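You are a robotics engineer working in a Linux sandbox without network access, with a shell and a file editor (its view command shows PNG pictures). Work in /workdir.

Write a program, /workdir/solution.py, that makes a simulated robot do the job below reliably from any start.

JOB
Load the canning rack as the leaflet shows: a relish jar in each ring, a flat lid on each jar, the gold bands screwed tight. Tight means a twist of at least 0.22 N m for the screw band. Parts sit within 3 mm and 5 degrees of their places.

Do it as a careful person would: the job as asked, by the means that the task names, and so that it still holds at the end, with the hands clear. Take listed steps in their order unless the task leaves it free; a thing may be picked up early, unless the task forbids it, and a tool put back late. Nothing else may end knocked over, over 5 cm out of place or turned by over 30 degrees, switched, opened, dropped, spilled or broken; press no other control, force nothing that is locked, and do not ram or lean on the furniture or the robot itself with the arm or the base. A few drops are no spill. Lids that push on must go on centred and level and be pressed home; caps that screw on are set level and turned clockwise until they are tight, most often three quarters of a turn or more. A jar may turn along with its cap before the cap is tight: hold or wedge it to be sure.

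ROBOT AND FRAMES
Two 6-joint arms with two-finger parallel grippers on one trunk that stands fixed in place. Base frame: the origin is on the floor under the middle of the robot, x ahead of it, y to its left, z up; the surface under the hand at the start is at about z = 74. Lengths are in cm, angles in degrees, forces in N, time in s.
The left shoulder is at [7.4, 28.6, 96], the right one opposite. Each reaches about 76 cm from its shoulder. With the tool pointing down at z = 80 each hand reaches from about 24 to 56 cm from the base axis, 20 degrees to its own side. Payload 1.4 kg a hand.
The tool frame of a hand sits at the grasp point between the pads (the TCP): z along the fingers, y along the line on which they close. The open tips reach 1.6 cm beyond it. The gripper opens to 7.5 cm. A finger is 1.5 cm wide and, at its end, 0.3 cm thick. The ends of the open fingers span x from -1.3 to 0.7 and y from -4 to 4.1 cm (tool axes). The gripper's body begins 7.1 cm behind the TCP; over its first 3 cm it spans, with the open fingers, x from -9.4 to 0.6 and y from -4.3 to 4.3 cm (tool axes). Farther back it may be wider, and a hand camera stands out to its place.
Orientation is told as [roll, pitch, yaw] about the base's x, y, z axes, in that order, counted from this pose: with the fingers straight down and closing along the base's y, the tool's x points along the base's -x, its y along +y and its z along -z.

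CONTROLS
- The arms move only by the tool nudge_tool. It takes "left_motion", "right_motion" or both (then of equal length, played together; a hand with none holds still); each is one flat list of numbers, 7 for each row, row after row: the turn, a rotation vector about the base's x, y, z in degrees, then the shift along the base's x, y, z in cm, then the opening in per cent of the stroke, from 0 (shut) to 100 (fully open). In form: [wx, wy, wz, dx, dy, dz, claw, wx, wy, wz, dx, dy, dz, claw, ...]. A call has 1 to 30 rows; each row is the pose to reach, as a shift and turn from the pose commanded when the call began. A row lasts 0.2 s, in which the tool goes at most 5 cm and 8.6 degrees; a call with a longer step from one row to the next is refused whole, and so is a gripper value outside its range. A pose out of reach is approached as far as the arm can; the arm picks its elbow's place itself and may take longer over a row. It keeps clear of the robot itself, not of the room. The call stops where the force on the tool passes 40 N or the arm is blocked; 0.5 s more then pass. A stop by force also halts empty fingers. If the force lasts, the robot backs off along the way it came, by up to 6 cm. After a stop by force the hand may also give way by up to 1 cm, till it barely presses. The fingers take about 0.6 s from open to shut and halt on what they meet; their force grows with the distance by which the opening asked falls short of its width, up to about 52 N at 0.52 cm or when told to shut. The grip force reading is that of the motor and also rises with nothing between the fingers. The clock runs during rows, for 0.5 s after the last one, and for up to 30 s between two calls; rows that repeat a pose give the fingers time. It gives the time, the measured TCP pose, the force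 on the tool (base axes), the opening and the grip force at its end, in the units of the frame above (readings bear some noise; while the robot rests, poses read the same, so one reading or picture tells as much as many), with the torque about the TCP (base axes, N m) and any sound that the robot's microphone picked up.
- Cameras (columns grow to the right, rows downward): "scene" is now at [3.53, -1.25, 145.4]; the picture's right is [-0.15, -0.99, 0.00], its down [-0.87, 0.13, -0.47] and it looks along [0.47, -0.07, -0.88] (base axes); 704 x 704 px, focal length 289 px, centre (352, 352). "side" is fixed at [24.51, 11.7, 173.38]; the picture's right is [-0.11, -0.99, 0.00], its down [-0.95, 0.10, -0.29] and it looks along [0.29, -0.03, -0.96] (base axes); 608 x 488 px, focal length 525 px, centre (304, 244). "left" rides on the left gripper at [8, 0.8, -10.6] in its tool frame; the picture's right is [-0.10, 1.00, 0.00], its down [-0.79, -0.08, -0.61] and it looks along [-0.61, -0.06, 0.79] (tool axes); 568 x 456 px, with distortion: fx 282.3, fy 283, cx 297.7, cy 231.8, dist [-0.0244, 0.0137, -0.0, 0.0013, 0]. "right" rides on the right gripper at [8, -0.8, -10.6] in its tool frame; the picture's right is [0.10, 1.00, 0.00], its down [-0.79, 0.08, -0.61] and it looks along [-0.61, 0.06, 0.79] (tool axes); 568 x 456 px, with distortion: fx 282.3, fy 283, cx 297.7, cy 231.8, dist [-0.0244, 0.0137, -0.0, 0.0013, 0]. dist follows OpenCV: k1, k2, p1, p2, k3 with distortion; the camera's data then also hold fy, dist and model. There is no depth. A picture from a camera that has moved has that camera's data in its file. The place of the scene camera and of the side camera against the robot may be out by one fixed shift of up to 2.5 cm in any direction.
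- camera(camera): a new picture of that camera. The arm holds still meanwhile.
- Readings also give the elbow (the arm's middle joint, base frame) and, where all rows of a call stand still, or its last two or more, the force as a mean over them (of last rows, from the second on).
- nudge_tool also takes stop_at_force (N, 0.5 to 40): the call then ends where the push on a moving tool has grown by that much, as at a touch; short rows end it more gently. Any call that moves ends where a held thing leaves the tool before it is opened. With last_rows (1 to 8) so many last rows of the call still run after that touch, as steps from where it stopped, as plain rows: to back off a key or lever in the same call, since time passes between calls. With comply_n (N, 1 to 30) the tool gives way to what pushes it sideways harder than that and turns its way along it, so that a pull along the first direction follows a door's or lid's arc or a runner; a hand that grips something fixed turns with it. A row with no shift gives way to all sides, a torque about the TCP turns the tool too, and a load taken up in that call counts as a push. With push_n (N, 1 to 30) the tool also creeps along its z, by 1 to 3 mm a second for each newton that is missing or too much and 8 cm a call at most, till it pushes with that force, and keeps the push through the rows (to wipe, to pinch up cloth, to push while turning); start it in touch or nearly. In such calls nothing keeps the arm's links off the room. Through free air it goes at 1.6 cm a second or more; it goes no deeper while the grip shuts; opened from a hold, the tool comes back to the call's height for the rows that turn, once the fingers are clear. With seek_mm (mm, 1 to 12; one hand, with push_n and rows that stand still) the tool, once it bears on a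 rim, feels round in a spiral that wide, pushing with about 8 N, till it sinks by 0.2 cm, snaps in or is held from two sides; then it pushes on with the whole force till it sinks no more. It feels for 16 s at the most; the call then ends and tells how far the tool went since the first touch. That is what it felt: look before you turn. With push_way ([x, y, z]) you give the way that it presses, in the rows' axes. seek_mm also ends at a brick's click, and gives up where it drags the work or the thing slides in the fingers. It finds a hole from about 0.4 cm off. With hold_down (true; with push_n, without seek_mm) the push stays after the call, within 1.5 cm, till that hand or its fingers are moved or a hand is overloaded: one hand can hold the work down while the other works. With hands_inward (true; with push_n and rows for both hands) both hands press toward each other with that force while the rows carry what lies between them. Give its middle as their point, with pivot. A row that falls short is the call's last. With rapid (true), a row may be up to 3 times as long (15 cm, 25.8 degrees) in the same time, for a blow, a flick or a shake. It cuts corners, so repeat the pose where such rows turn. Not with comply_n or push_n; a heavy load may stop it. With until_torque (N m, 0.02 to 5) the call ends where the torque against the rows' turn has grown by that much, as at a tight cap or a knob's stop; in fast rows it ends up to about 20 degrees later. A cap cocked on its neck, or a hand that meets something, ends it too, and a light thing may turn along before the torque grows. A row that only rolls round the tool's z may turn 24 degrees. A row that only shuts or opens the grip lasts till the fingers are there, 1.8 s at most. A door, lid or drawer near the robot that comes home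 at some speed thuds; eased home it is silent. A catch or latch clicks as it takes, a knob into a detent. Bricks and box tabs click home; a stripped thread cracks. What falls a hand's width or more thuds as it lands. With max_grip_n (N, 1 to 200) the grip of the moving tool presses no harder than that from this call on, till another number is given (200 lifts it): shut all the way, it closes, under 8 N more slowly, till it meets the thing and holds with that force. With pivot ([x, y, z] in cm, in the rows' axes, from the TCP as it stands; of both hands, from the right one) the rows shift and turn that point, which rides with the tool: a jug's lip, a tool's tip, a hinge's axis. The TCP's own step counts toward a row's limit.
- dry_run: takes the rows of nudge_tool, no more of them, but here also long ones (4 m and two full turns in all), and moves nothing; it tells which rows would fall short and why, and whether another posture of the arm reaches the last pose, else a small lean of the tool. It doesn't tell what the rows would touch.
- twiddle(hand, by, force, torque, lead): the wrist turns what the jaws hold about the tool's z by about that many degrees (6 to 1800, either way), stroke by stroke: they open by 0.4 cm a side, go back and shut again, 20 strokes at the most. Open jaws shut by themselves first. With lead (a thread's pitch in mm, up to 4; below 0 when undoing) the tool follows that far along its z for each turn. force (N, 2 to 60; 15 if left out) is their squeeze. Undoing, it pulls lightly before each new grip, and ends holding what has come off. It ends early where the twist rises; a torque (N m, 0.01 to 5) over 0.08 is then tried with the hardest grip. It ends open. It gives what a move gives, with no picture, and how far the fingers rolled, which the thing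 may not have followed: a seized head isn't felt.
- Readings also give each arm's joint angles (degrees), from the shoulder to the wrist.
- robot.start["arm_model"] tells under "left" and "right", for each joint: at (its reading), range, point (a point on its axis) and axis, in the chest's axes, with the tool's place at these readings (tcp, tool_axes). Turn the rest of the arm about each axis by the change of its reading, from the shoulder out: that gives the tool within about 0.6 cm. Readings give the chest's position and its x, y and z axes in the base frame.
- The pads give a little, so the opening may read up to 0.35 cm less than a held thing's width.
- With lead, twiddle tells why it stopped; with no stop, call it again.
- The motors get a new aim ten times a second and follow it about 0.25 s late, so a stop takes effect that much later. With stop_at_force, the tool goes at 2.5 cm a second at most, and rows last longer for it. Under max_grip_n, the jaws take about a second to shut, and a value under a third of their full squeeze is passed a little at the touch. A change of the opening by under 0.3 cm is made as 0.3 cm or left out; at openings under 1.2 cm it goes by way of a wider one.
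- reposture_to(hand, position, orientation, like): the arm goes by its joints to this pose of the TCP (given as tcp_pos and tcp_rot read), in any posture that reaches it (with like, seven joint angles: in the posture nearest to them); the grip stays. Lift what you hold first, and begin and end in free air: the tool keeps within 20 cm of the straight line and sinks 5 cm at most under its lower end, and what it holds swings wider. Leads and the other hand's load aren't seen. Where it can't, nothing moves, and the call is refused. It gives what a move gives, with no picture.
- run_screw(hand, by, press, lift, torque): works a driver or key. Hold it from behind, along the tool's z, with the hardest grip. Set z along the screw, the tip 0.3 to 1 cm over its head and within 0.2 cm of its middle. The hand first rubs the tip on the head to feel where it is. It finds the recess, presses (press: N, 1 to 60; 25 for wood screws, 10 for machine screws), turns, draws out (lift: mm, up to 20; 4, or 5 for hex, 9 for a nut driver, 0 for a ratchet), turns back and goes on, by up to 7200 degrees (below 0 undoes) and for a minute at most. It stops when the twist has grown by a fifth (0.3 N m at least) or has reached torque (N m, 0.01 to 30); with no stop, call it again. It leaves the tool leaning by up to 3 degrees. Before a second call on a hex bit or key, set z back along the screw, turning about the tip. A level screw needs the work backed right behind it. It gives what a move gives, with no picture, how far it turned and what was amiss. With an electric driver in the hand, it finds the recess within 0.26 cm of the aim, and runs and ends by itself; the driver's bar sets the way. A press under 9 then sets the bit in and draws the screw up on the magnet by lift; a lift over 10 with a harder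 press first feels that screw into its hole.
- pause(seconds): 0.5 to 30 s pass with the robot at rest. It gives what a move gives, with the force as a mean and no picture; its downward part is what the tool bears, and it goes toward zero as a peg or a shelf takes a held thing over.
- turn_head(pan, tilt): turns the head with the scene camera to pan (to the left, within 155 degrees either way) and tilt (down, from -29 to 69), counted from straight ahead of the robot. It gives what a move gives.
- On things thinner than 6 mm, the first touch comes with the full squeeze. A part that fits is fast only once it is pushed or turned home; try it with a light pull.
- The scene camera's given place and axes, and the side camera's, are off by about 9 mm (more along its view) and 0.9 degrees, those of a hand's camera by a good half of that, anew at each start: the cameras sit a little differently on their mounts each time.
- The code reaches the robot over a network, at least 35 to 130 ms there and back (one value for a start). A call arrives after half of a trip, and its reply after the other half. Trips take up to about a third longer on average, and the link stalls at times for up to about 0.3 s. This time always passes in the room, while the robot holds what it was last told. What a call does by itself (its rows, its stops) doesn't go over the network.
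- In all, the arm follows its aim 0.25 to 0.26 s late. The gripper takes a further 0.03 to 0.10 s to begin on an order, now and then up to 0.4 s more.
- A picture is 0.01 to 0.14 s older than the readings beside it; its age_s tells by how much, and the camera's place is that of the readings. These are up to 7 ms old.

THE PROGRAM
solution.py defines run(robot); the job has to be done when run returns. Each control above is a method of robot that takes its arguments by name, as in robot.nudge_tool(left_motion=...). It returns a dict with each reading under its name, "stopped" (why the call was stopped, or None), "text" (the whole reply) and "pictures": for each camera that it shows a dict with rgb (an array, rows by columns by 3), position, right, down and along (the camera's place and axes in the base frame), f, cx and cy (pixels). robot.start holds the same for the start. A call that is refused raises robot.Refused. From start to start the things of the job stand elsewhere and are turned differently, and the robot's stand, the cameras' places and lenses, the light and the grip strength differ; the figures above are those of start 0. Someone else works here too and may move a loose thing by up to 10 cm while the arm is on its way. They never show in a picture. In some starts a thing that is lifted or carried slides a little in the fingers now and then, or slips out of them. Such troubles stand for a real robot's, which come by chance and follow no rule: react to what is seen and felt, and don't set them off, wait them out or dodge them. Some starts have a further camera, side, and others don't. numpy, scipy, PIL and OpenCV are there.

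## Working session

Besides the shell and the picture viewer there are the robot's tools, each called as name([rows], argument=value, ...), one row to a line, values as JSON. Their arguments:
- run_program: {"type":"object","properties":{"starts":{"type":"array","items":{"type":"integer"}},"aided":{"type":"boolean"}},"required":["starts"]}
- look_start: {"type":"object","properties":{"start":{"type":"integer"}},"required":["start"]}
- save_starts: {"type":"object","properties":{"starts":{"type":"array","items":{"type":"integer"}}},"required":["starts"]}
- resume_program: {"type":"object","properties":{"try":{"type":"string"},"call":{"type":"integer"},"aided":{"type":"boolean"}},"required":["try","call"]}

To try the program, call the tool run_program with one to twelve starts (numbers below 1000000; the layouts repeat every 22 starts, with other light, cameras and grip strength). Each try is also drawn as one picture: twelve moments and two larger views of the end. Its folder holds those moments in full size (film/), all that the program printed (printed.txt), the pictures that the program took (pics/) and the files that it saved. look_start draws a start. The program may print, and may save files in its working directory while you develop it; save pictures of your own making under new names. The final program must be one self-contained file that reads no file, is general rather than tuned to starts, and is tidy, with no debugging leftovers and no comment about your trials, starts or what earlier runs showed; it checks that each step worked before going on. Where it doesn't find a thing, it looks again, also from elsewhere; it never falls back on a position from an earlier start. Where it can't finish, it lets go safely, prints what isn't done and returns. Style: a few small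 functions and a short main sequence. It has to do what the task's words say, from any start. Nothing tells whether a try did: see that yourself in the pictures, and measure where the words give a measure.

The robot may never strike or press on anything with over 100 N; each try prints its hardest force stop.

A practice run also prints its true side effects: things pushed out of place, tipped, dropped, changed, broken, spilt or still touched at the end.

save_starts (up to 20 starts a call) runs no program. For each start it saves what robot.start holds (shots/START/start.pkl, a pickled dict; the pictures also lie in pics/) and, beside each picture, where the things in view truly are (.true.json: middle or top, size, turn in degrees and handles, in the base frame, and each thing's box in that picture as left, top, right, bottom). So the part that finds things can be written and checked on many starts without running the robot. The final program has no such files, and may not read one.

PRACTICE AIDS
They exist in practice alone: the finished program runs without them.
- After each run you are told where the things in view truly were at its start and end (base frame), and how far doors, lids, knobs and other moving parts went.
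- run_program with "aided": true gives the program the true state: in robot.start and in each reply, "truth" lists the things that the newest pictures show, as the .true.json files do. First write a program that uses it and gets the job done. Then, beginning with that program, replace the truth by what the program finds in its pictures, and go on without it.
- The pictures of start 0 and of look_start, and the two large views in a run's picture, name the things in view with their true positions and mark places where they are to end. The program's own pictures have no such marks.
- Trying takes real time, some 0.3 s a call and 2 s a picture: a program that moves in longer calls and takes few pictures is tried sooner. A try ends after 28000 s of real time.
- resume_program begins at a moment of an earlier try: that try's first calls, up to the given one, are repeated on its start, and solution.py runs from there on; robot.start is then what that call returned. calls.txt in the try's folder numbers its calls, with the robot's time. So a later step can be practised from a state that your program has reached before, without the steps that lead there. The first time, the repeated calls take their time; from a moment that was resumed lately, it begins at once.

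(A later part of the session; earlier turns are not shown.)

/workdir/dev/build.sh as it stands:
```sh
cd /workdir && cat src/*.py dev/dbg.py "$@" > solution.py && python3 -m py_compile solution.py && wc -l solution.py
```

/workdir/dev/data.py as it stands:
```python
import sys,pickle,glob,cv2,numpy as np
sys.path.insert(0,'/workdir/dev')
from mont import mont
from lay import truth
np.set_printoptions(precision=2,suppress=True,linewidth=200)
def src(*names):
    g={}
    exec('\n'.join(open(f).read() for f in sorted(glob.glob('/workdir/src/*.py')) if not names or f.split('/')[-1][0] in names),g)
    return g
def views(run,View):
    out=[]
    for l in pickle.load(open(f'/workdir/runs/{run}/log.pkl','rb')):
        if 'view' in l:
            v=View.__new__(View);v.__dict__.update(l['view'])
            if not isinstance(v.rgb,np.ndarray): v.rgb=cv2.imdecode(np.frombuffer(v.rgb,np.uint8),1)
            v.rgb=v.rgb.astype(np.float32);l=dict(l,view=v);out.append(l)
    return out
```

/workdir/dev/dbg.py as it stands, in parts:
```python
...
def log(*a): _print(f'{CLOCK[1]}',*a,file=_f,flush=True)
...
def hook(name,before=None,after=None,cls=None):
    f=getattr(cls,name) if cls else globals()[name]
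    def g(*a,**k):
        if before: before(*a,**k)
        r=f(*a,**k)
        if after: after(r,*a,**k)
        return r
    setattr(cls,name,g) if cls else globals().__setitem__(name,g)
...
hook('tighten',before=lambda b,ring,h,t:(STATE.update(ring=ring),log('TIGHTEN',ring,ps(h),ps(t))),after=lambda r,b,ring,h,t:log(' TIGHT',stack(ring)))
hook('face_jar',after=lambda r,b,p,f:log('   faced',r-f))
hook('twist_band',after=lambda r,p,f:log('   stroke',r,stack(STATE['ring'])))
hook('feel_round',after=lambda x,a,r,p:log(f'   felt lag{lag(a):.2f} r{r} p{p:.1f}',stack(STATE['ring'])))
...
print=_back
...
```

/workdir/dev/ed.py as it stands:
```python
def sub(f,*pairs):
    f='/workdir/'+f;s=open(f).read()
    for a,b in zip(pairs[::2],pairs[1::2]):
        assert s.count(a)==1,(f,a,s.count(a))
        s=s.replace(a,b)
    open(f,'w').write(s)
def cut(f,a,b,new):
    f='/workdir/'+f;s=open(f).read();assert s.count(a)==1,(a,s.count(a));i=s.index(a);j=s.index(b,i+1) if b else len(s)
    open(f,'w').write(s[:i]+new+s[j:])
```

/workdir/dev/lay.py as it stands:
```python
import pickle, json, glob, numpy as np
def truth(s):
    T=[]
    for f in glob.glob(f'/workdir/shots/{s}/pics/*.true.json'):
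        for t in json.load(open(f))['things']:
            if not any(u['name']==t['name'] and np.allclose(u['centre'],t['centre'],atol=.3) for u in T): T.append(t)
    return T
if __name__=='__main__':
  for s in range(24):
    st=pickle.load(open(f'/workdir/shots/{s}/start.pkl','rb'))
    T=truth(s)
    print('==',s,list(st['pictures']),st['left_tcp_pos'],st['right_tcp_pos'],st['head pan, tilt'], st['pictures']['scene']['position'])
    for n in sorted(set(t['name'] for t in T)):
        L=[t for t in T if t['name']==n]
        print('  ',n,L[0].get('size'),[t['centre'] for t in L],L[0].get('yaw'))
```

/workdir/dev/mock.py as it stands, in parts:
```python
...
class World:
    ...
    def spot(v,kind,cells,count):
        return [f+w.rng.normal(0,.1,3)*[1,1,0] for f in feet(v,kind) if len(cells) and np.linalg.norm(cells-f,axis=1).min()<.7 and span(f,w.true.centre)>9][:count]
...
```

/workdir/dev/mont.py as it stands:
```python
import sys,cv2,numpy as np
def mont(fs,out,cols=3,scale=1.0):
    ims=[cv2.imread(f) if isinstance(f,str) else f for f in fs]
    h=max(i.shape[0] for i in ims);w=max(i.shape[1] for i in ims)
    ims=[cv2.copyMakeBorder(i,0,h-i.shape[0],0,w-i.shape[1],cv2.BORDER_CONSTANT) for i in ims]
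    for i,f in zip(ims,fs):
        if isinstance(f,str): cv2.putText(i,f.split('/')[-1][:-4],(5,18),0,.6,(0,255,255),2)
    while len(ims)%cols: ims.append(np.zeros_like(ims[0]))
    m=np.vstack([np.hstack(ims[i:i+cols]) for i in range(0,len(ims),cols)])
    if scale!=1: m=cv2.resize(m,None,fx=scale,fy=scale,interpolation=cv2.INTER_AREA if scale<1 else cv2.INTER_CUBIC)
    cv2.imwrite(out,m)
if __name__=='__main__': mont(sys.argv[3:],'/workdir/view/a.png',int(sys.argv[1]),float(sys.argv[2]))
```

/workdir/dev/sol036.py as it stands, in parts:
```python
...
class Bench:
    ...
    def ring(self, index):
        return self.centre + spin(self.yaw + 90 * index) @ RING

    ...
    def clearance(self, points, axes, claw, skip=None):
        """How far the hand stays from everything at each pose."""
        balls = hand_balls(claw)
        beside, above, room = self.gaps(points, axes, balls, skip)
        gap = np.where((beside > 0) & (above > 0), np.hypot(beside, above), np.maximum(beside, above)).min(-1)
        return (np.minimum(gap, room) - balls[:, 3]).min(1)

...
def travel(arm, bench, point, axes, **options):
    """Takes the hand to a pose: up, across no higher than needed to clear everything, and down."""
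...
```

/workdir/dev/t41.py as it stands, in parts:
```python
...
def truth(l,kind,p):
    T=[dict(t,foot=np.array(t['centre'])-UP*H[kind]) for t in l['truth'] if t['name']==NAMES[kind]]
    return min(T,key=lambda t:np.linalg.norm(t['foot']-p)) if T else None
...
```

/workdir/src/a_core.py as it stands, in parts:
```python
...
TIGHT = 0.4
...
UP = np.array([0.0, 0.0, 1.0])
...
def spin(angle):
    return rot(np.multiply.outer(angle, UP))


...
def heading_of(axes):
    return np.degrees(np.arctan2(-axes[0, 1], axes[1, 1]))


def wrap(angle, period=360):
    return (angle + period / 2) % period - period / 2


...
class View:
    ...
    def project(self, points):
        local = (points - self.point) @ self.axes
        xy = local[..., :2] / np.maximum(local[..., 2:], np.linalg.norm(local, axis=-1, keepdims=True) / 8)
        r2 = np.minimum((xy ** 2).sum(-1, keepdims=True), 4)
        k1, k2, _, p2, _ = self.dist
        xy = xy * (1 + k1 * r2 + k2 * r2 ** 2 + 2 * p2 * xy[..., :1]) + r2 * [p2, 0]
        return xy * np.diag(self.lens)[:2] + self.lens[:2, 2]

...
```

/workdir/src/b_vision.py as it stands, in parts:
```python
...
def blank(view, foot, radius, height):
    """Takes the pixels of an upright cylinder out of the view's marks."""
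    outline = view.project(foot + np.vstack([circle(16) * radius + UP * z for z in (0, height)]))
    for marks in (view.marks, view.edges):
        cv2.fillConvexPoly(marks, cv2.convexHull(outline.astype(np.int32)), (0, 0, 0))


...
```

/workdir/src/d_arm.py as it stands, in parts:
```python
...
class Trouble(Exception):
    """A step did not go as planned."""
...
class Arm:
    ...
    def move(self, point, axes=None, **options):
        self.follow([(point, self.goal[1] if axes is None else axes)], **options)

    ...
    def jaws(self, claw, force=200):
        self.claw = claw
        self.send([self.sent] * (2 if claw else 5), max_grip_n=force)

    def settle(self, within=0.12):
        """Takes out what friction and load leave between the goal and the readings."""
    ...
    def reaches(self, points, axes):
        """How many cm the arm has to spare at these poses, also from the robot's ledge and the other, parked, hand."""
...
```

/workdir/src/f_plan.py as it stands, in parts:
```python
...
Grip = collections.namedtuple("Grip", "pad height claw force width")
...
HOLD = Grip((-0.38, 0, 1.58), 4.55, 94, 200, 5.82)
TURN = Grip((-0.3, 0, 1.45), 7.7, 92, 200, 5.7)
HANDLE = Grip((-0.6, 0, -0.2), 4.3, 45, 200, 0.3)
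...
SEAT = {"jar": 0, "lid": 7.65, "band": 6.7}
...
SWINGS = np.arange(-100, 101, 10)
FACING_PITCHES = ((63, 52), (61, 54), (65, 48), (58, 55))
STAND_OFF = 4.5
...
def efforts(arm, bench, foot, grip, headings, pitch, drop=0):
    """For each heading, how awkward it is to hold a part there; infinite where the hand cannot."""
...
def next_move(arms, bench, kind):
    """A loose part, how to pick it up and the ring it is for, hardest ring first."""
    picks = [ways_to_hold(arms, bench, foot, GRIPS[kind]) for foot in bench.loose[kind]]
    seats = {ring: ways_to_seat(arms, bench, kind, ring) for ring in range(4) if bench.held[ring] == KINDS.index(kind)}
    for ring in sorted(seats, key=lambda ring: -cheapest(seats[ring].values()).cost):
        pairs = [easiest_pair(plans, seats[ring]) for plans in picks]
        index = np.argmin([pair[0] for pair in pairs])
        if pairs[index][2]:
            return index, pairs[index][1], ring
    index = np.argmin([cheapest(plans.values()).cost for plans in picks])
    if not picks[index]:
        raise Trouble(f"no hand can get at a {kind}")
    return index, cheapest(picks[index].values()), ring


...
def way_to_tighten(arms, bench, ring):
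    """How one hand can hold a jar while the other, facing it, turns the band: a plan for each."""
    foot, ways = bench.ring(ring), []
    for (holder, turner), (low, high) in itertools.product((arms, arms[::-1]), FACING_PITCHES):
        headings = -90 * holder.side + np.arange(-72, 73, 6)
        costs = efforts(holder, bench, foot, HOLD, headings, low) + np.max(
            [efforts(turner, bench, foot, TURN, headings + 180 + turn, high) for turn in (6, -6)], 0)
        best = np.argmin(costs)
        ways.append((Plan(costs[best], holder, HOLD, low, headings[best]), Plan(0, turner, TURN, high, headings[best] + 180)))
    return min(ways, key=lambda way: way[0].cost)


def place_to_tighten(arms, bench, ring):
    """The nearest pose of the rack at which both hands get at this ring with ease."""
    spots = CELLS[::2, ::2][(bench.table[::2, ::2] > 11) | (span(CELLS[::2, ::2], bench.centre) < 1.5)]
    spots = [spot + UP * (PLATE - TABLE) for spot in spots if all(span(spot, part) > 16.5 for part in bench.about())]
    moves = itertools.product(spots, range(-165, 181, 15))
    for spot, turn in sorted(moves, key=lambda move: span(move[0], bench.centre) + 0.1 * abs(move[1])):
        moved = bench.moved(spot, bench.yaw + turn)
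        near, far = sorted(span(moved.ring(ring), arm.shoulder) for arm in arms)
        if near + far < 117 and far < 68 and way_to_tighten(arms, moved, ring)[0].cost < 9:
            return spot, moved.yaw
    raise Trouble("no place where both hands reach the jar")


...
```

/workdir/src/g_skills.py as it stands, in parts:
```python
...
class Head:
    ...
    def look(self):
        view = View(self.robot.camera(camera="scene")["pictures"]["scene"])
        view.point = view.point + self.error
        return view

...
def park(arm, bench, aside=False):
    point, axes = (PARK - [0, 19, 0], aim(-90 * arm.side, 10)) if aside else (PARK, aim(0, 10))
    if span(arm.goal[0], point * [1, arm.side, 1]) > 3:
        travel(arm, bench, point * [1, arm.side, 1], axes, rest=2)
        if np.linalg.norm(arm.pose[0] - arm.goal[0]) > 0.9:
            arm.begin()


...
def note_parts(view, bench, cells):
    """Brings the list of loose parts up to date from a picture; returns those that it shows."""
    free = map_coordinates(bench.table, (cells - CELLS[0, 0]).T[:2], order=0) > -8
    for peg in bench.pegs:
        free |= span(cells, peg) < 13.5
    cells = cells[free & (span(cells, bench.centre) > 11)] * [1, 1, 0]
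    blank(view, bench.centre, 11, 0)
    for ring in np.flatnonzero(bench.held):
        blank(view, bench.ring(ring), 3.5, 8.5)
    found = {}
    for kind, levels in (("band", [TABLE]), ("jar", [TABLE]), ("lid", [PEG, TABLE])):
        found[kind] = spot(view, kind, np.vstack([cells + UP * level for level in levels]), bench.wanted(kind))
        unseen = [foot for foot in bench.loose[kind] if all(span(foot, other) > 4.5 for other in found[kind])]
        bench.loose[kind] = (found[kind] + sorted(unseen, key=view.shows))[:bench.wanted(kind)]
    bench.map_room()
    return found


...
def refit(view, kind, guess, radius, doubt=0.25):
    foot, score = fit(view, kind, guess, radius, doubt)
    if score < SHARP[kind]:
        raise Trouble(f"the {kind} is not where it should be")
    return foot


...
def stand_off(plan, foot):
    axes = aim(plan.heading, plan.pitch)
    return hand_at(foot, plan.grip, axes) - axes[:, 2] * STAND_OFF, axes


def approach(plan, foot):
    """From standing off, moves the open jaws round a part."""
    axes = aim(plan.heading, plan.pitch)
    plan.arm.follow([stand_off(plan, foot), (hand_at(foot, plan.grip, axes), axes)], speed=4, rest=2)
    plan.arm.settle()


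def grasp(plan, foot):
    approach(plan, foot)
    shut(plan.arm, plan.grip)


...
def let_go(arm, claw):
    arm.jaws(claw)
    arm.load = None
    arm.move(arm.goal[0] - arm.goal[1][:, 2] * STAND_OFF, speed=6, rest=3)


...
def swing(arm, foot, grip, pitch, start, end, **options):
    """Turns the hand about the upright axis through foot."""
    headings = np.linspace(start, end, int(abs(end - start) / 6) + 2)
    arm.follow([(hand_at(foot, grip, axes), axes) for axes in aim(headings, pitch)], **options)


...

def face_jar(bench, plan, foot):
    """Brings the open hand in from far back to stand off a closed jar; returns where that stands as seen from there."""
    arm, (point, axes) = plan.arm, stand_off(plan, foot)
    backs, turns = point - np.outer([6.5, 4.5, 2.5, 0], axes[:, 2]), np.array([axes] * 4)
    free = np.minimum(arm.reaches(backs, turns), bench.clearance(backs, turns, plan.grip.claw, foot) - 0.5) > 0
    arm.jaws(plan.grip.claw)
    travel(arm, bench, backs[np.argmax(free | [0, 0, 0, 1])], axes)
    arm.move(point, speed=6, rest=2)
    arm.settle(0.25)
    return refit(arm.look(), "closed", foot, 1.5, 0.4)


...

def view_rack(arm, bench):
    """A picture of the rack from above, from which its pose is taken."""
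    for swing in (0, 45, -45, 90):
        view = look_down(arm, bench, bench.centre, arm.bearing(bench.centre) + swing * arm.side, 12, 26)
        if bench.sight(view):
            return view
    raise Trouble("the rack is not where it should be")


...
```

View /workdir/view/a.png

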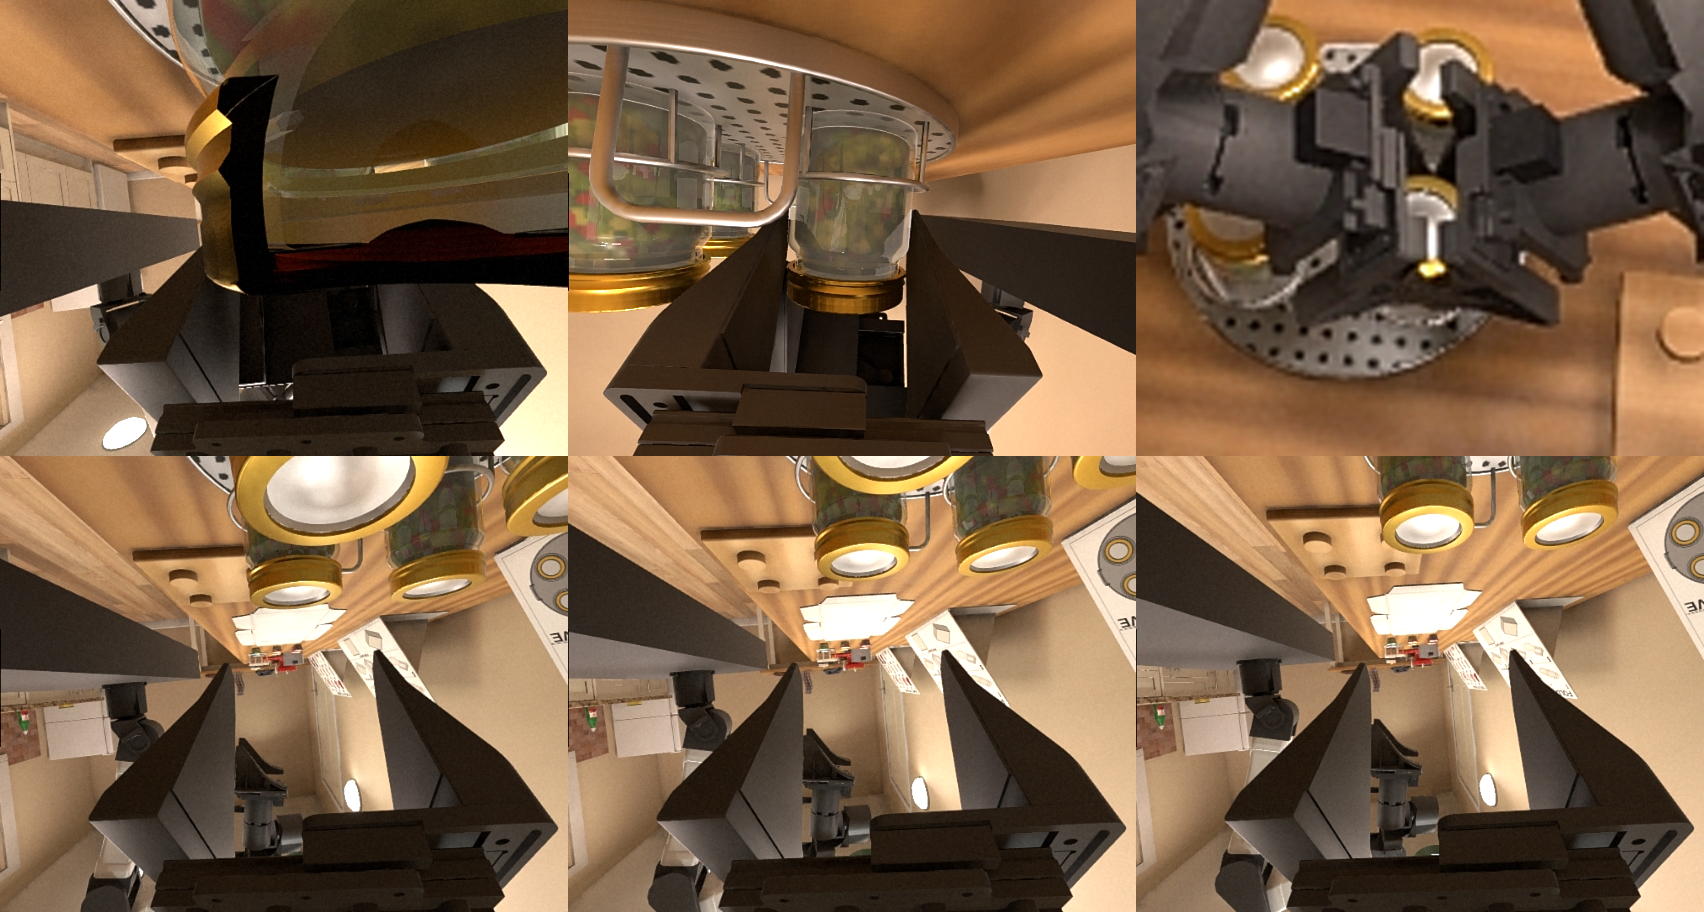

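```bash
cd /workdir/dev; python3 - <<'E'
from data import *
globals().update(src())
L=views('038_start48',View)
out=np.array([(0.7, -6.6), (0.65, 1.5), (-0.4, 1.5), (-1.5, 0), (-3, -2), (-4.3, -3.3), (-8.6, -5), (-8.6, -6.6)])
def show(v,k,tools,box):
    im=(255*np.clip(v.rgb[...,::-1]/255*1.3,0,1)**.5).astype(np.uint8);im=cv2.resize(im,None,fx=k,fy=k,interpolation=cv2.INTER_CUBIC)
    for (p,a),w,c in tools:
        for s in (1,-1):
            P=p+np.c_[out[:,0],np.full(len(out),s*w/2),out[:,1]]@a.T
            cv2.polylines(im,[((v.project(P)+.5)*k).astype(np.int32)],False,c,1)
    return im[box[1]*k:box[3]*k,box[0]*k:box[2]*k]
T=L[1]['view'].tool;H=L[2]['view'].tool
print(T,H)
a=show(L[2]['view'],3,[(T,6.47,(0,255,255)),(H,5.74,(255,255,0))],(130,170,430,456))
v=L[3]['view'];u=v.project(np.array([33.3,5.5,88])).astype(int)
b=show(v,8,[],(u[0]-54,u[1]-54,u[0]+54,u[1]+53))
mont([a,b],'/workdir/view/a.png',2)
E
```

```text
(array([32.9 ,  6.11, 82.8 ]), array([[-0.08,  0.99,  0.13],
       [ 0.57,  0.15, -0.81],
       [-0.82,  0.01, -0.58]])) (array([33.55,  4.1 , 79.77]), array([[ 0.06, -0.99, -0.09],
       [-0.53, -0.1 ,  0.84],
       [-0.85, -0.  , -0.53]]))
```

View /workdir/view/a.png

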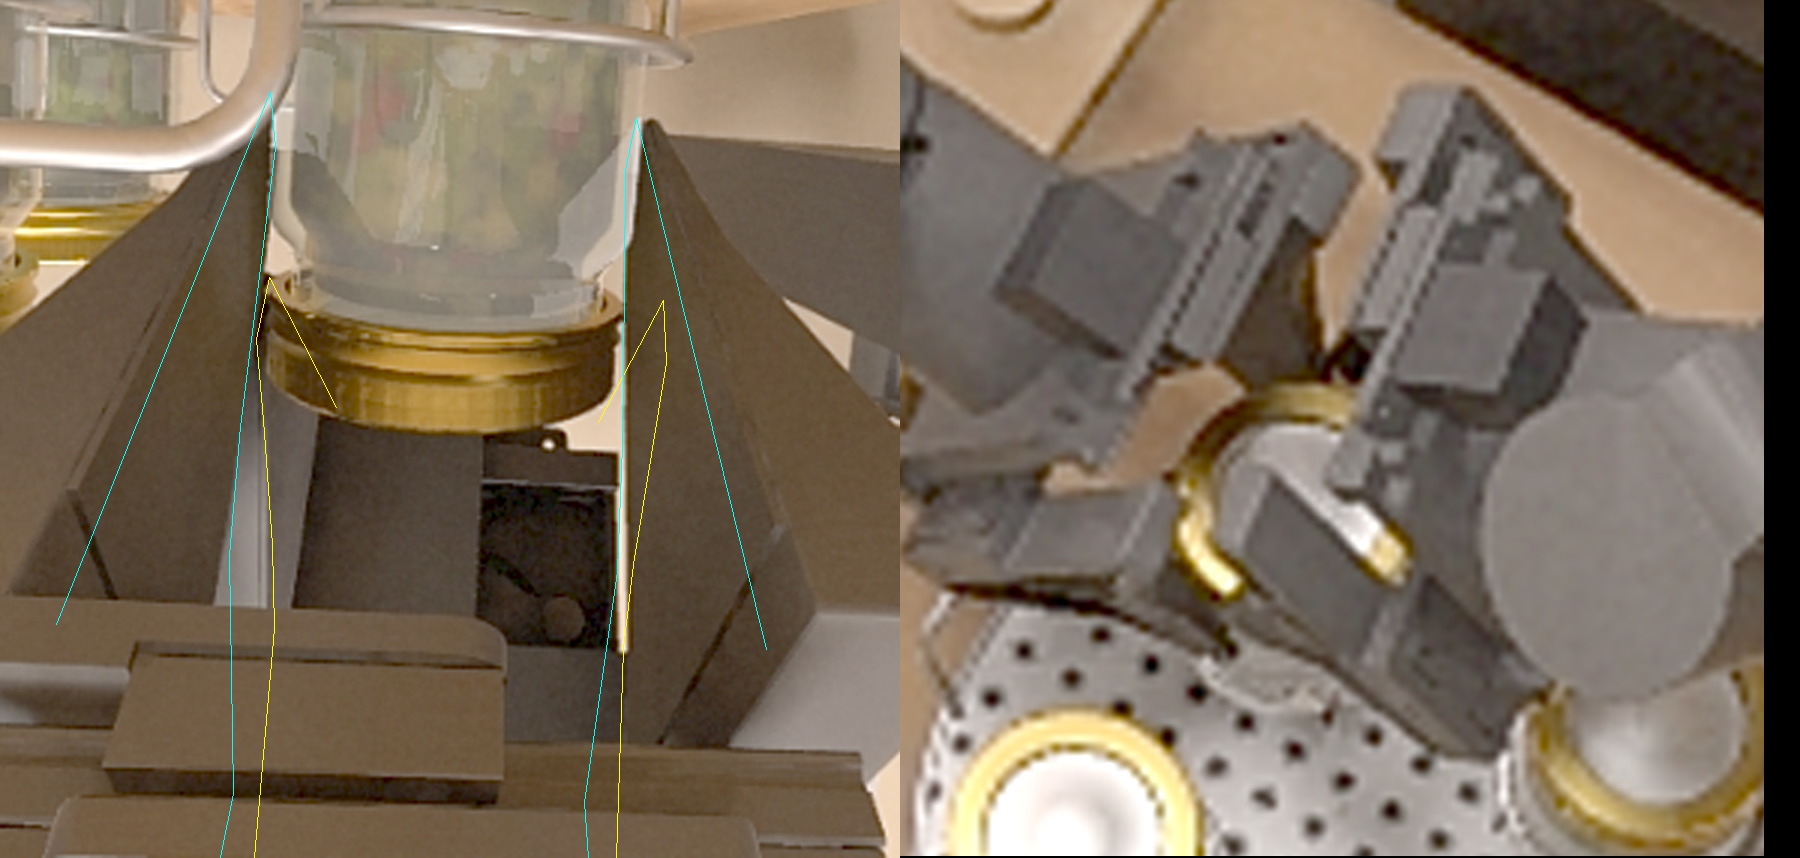

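```bash
cd /workdir/dev; python3 - <<'E'
from ed import *
cut('src/g_skills.py','def face_jar(','def view_rack(','''def face_band(bench, plan, guess):
    """Looks over the other jars at a band and stands off it with the open hand; returns where it sits."""
    arm, (point, axes) = plan.arm, stand_off(plan, guess)
    arm.jaws(plan.grip.claw)
    travel(arm, bench, point + UP * 5, axes, rest=3)
    foot = refit(arm.look(), "band", guess, 1.5)
    arm.move(*stand_off(plan, foot), speed=6)
    return foot


def face_jar(bench, plan, guess):
    """Brings the open hand in from far back to stand off a closed jar; returns where that stands."""
    arm, (point, axes) = plan.arm, stand_off(plan, guess)
    backs, turns = point - np.outer([6.5, 4.5, 2.5, 0], axes[:, 2]), np.array([axes] * 4)
    free = np.minimum(arm.reaches(backs, turns), bench.clearance(backs, turns, plan.grip.claw, guess) - 0.5) > 0
    arm.jaws(plan.grip.claw)
    travel(arm, bench, backs[np.argmax(free | [0, 0, 0, 1])], axes)
    arm.move(point, speed=6, rest=2)
    arm.settle(0.25)
    return refit(arm.look(), "closed", guess, 1.5, 0.4)


def twist_band(plan, foot):
    """One short stroke on a band, step by step; returns the twist met, or None if the jaws shut on the other hand."""
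    arm, headings, twist = plan.arm, plan.heading + np.array([6.5, 4.5, 1.5, -1.5, -4.5]), None
    swing(arm, foot, TURN, plan.pitch, plan.heading + wrap(heading_of(arm.goal[1]) - plan.heading), headings[0], speed=4)
    swing(arm, foot, TURN, plan.pitch, *headings[:2], speed=2, rest=2)
    idle = arm.twist
    arm.jaws(0, TURN.force)
    if arm.width < TURN.width - 0.4:
        raise Trouble("the turning hand has no proper hold")
    if arm.width < TURN.width + 0.25:
        for start, end in zip(headings[1:], headings[2:]):
            swing(arm, foot, TURN, plan.pitch, start, end, speed=2, rest=2)
            twist = arm.twist - idle
            if twist > TIGHT:
                break
    arm.jaws(TURN.claw)
    return twist


def tighten(bench, ring, hold, turn):
    """One hand holds the jar while the other, facing it, turns the band till two strokes in a row find it tight."""
    park(turn.arm, bench)
    view_rack(hold.arm, bench)
    park(hold.arm, bench)
    band = face_band(bench, turn, bench.ring(ring) + UP * SEAT["band"])
    grasp(hold, face_jar(bench, hold, bench.ring(ring)))
    approach(turn, band)
    firm = 0
    for _ in range(50):
        twist = twist_band(turn, band)
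        if twist is None:
            band = band - spin(turn.heading) @ [0.22, 0, 0]
        else:
            firm = firm + 1 if twist > TIGHT else 0
        if firm == 2:
            break
    for plan in (turn, hold):
        let_go(plan.arm, plan.grip.claw)
        park(plan.arm, bench)
    if firm < 2:
        raise Trouble("the band does not get tight")


''')
sub('src/f_plan.py','TURN = Grip((-0.3, 0, 1.45), 7.7, 92, 200, 5.7)','TURN = Grip((-0.38, 0, 1.75), 1.1, 92, 200, 5.7)',
 '((63, 52), (61, 54), (65, 48), (58, 55))','((63, 50), (61, 53), (65, 48))',
 'efforts(turner, bench, foot, TURN, headings + 180 + turn, high) for turn in (6, -6)','efforts(turner, bench, foot + UP * SEAT["band"], TURN, headings + 180 + turn, high) for turn in (6, -6)',
 '[0].cost < 9:','[0].cost < 9.5:')
sub('src/g_skills.py','''    blank(view, bench.centre, 11, 0)
    for ring''','''    for ring''','''        found[kind] = spot(''','''        if kind == "lid":
            blank(view, bench.centre, 11, 0)
        found[kind] = spot(''')
sub('dev/dbg.py',"hook('face_jar',","hook('face_band',after=lambda r,b,p,f:log('   faced',r-f))\nhook('face_jar',")
E
cat ed.py; python3 - <<'E'
from data import *
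for s in (3,25,6,28,12,34):
    print(s,[(t['name'].split()[-1],np.round(t['centre'],1).tolist(),round(t['yaw']),t['tilt']) for t in truth(s) if t['name'] in('relish jar','flat lid','canning rack','peg board')])
E
```

```text
def sub(f,*pairs):
    f='/workdir/'+f;s=open(f).read()
    for a,b in zip(pairs[::2],pairs[1::2]):
        assert s.count(a)==1,(f,a,s.count(a))
        s=s.replace(a,b)
    open(f,'w').write(s)
def cut(f,a,b,new):
    f='/workdir/'+f;s=open(f).read();assert s.count(a)==1,(a,s.count(a));i=s.index(a);j=s.index(b,i+1) if b else len(s)
    open(f,'w').write(s[:i]+new+s[j:])
3 [('rack', [32.4, 41.0, 76.6], -90, 0), ('jar', [29.4, 59.5, 77.9], 49, 0), ('lid', [19.7, 22.0, 76.4], -92, 0), ('jar', [50.5, 56.9, 77.9], 121, 0), ('lid', [19.4, 13.4, 76.4], -92, 0), ('jar', [21.5, 41.7, 77.8], -102, 74), ('lid', [28.1, 21.7, 76.4], -92, 0), ('jar', [53.1, 70.2, 77.9], -21, 0), ('lid', [27.8, 13.1, 76.4], -92, 0), ('board', [23.7, 17.5, 75.1], -92, 0)]
25 [('rack', [32.4, 41.0, 76.6], -90, 0), ('jar', [29.4, 59.5, 77.9], 49, 0), ('lid', [19.7, 22.0, 76.4], -92, 0), ('jar', [50.5, 56.9, 77.9], 121, 0), ('lid', [19.4, 13.4, 76.4], -92, 0), ('jar', [21.5, 41.7, 77.8], -102, 74), ('lid', [28.1, 21.7, 76.4], -92, 0), ('jar', [53.1, 70.2, 77.9], -21, 0), ('lid', [27.8, 13.1, 76.4], -92, 0), ('board', [23.7, 17.5, 75.1], -92, 0)]
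6 [('rack', [47.6, -1.7, 76.6], -121, 0), ('jar', [60.5, 25.1, 77.9], -138, 0), ('lid', [24.7, -10.3, 76.4], -137, 0), ('jar', [69.2, -7.7, 77.9], 34, 0), ('lid', [18.5, -16.2, 76.4], -137, 0), ('jar', [61.2, 13.2, 77.9], -50, 0), ('lid', [30.5, -16.4, 76.4], -137, 0), ('jar', [75.1, 9.0, 77.9], 69, 0), ('lid', [24.2, -22.3, 76.4], -137, 0), ('board', [24.5, -16.3, 75.1], -137, 0)]
28 [('rack', [47.6, -1.7, 76.6], -121, 0), ('jar', [60.5, 25.1, 77.9], -138, 0), ('lid', [24.7, -10.3, 76.4], -137, 0), ('jar', [69.2, -7.7, 77.9], 34, 0), ('lid', [18.5, -16.2, 76.4], -137, 0), ('jar', [61.2, 13.2, 77.9], -50, 0), ('lid', [30.5, -16.4, 76.4], -137, 0), ('jar', [75.1, 9.0, 77.9], 69, 0), ('lid', [24.2, -22.3, 76.4], -137, 0), ('board', [24.5, -16.3, 75.1], -137, 0)]
12 [('rack', [44.3, 4.9, 76.6], 58, 0), ('jar', [61.5, 34.8, 77.9], 116, 0), ('lid', [25.9, -3.5, 76.4], -135, 0), ('jar', [53.8, 30.8, 77.9], -46, 0), ('lid', [19.8, -9.6, 76.4], -135, 0), ('jar', [58.9, 21.1, 77.9], -83, 0), ('lid', [31.8, -9.5, 76.4], -135, 0), ('jar', [80.3, 13.3, 77.9], -71, 0), ('lid', [25.7, -15.6, 76.4], -135, 0), ('board', [25.8, -9.6, 75.1], -135, 0)]
34 [('rack', [44.3, 4.9, 76.6], 58, 0), ('jar', [61.5, 34.8, 77.9], 116, 0), ('lid', [25.9, -3.5, 76.4], -135, 0), ('jar', [53.8, 30.8, 77.9], -46, 0), ('lid', [19.8, -9.6, 76.4], -135, 0), ('jar', [58.9, 21.1, 77.9], -83, 0), ('lid', [31.8, -9.5, 76.4], -135, 0), ('jar', [80.3, 13.3, 77.9], -71, 0), ('lid', [25.7, -15.6, 76.4], -135, 0), ('board', [25.8, -9.6, 75.1], -135, 0)]
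```

```bash
cd /workdir; sed -i "s/hook('twist_band',after=lambda r,p,f:log('   stroke',r,/hook('twist_band',after=lambda r,p,f:log('   stroke',r if r is None else round(r,2),p.arm.width,/" dev/dbg.py; python3 dev/lint.py; cd dev; (HANG=200 timeout 250 python3 mock.py 8 0 > /tmp/m1.txt 2>&1 &  HANG=200 timeout 250 python3 mock.py 20 7 > /tmp/m2.txt 2>&1; wait); cut -c1-400 /tmp/m1.txt /tmp/m2.txt; cd ..; sh dev/build.sh
```

```text
unused ['run']
Arm unused []
Bench unused []
View unused []
Head unused []
long [539, 904]
8 OK [4, 4, 4, 4] [3, 3, 3, 3] 1008s 446 calls cpu 33 home 0 relay | slidel20(0,-30) | slidel20(2,0) | slidel20(2,30) {}
0 OK [4, 4, 4, 4] [3, 3, 3, 3] 989s 426 calls cpu 29 home 0 relay | slider20(10,15) | slidel20(0,15) | slider20(10,-30) {}
20 OK [4, 4, 4, 4] [3, 3, 3, 3] 991s 426 calls cpu 36 home 0 relay | slidel20(6,-45) | relay | slidel20(0,75) | slidel20(6,-30) {'x': np.float64(-12.0)}
7 OK [4, 4, 4, 4] [3, 3, 3, 3] 1046s 419 calls cpu 41 home 0 slidel0(2,-111) | slidel20(1,-39) | slidel0(0,94) | slidel20(0,71) | slidel20(0,-75) | slidel20(0,165) | slidel20(2,-105) {}
1601 solution.py
```

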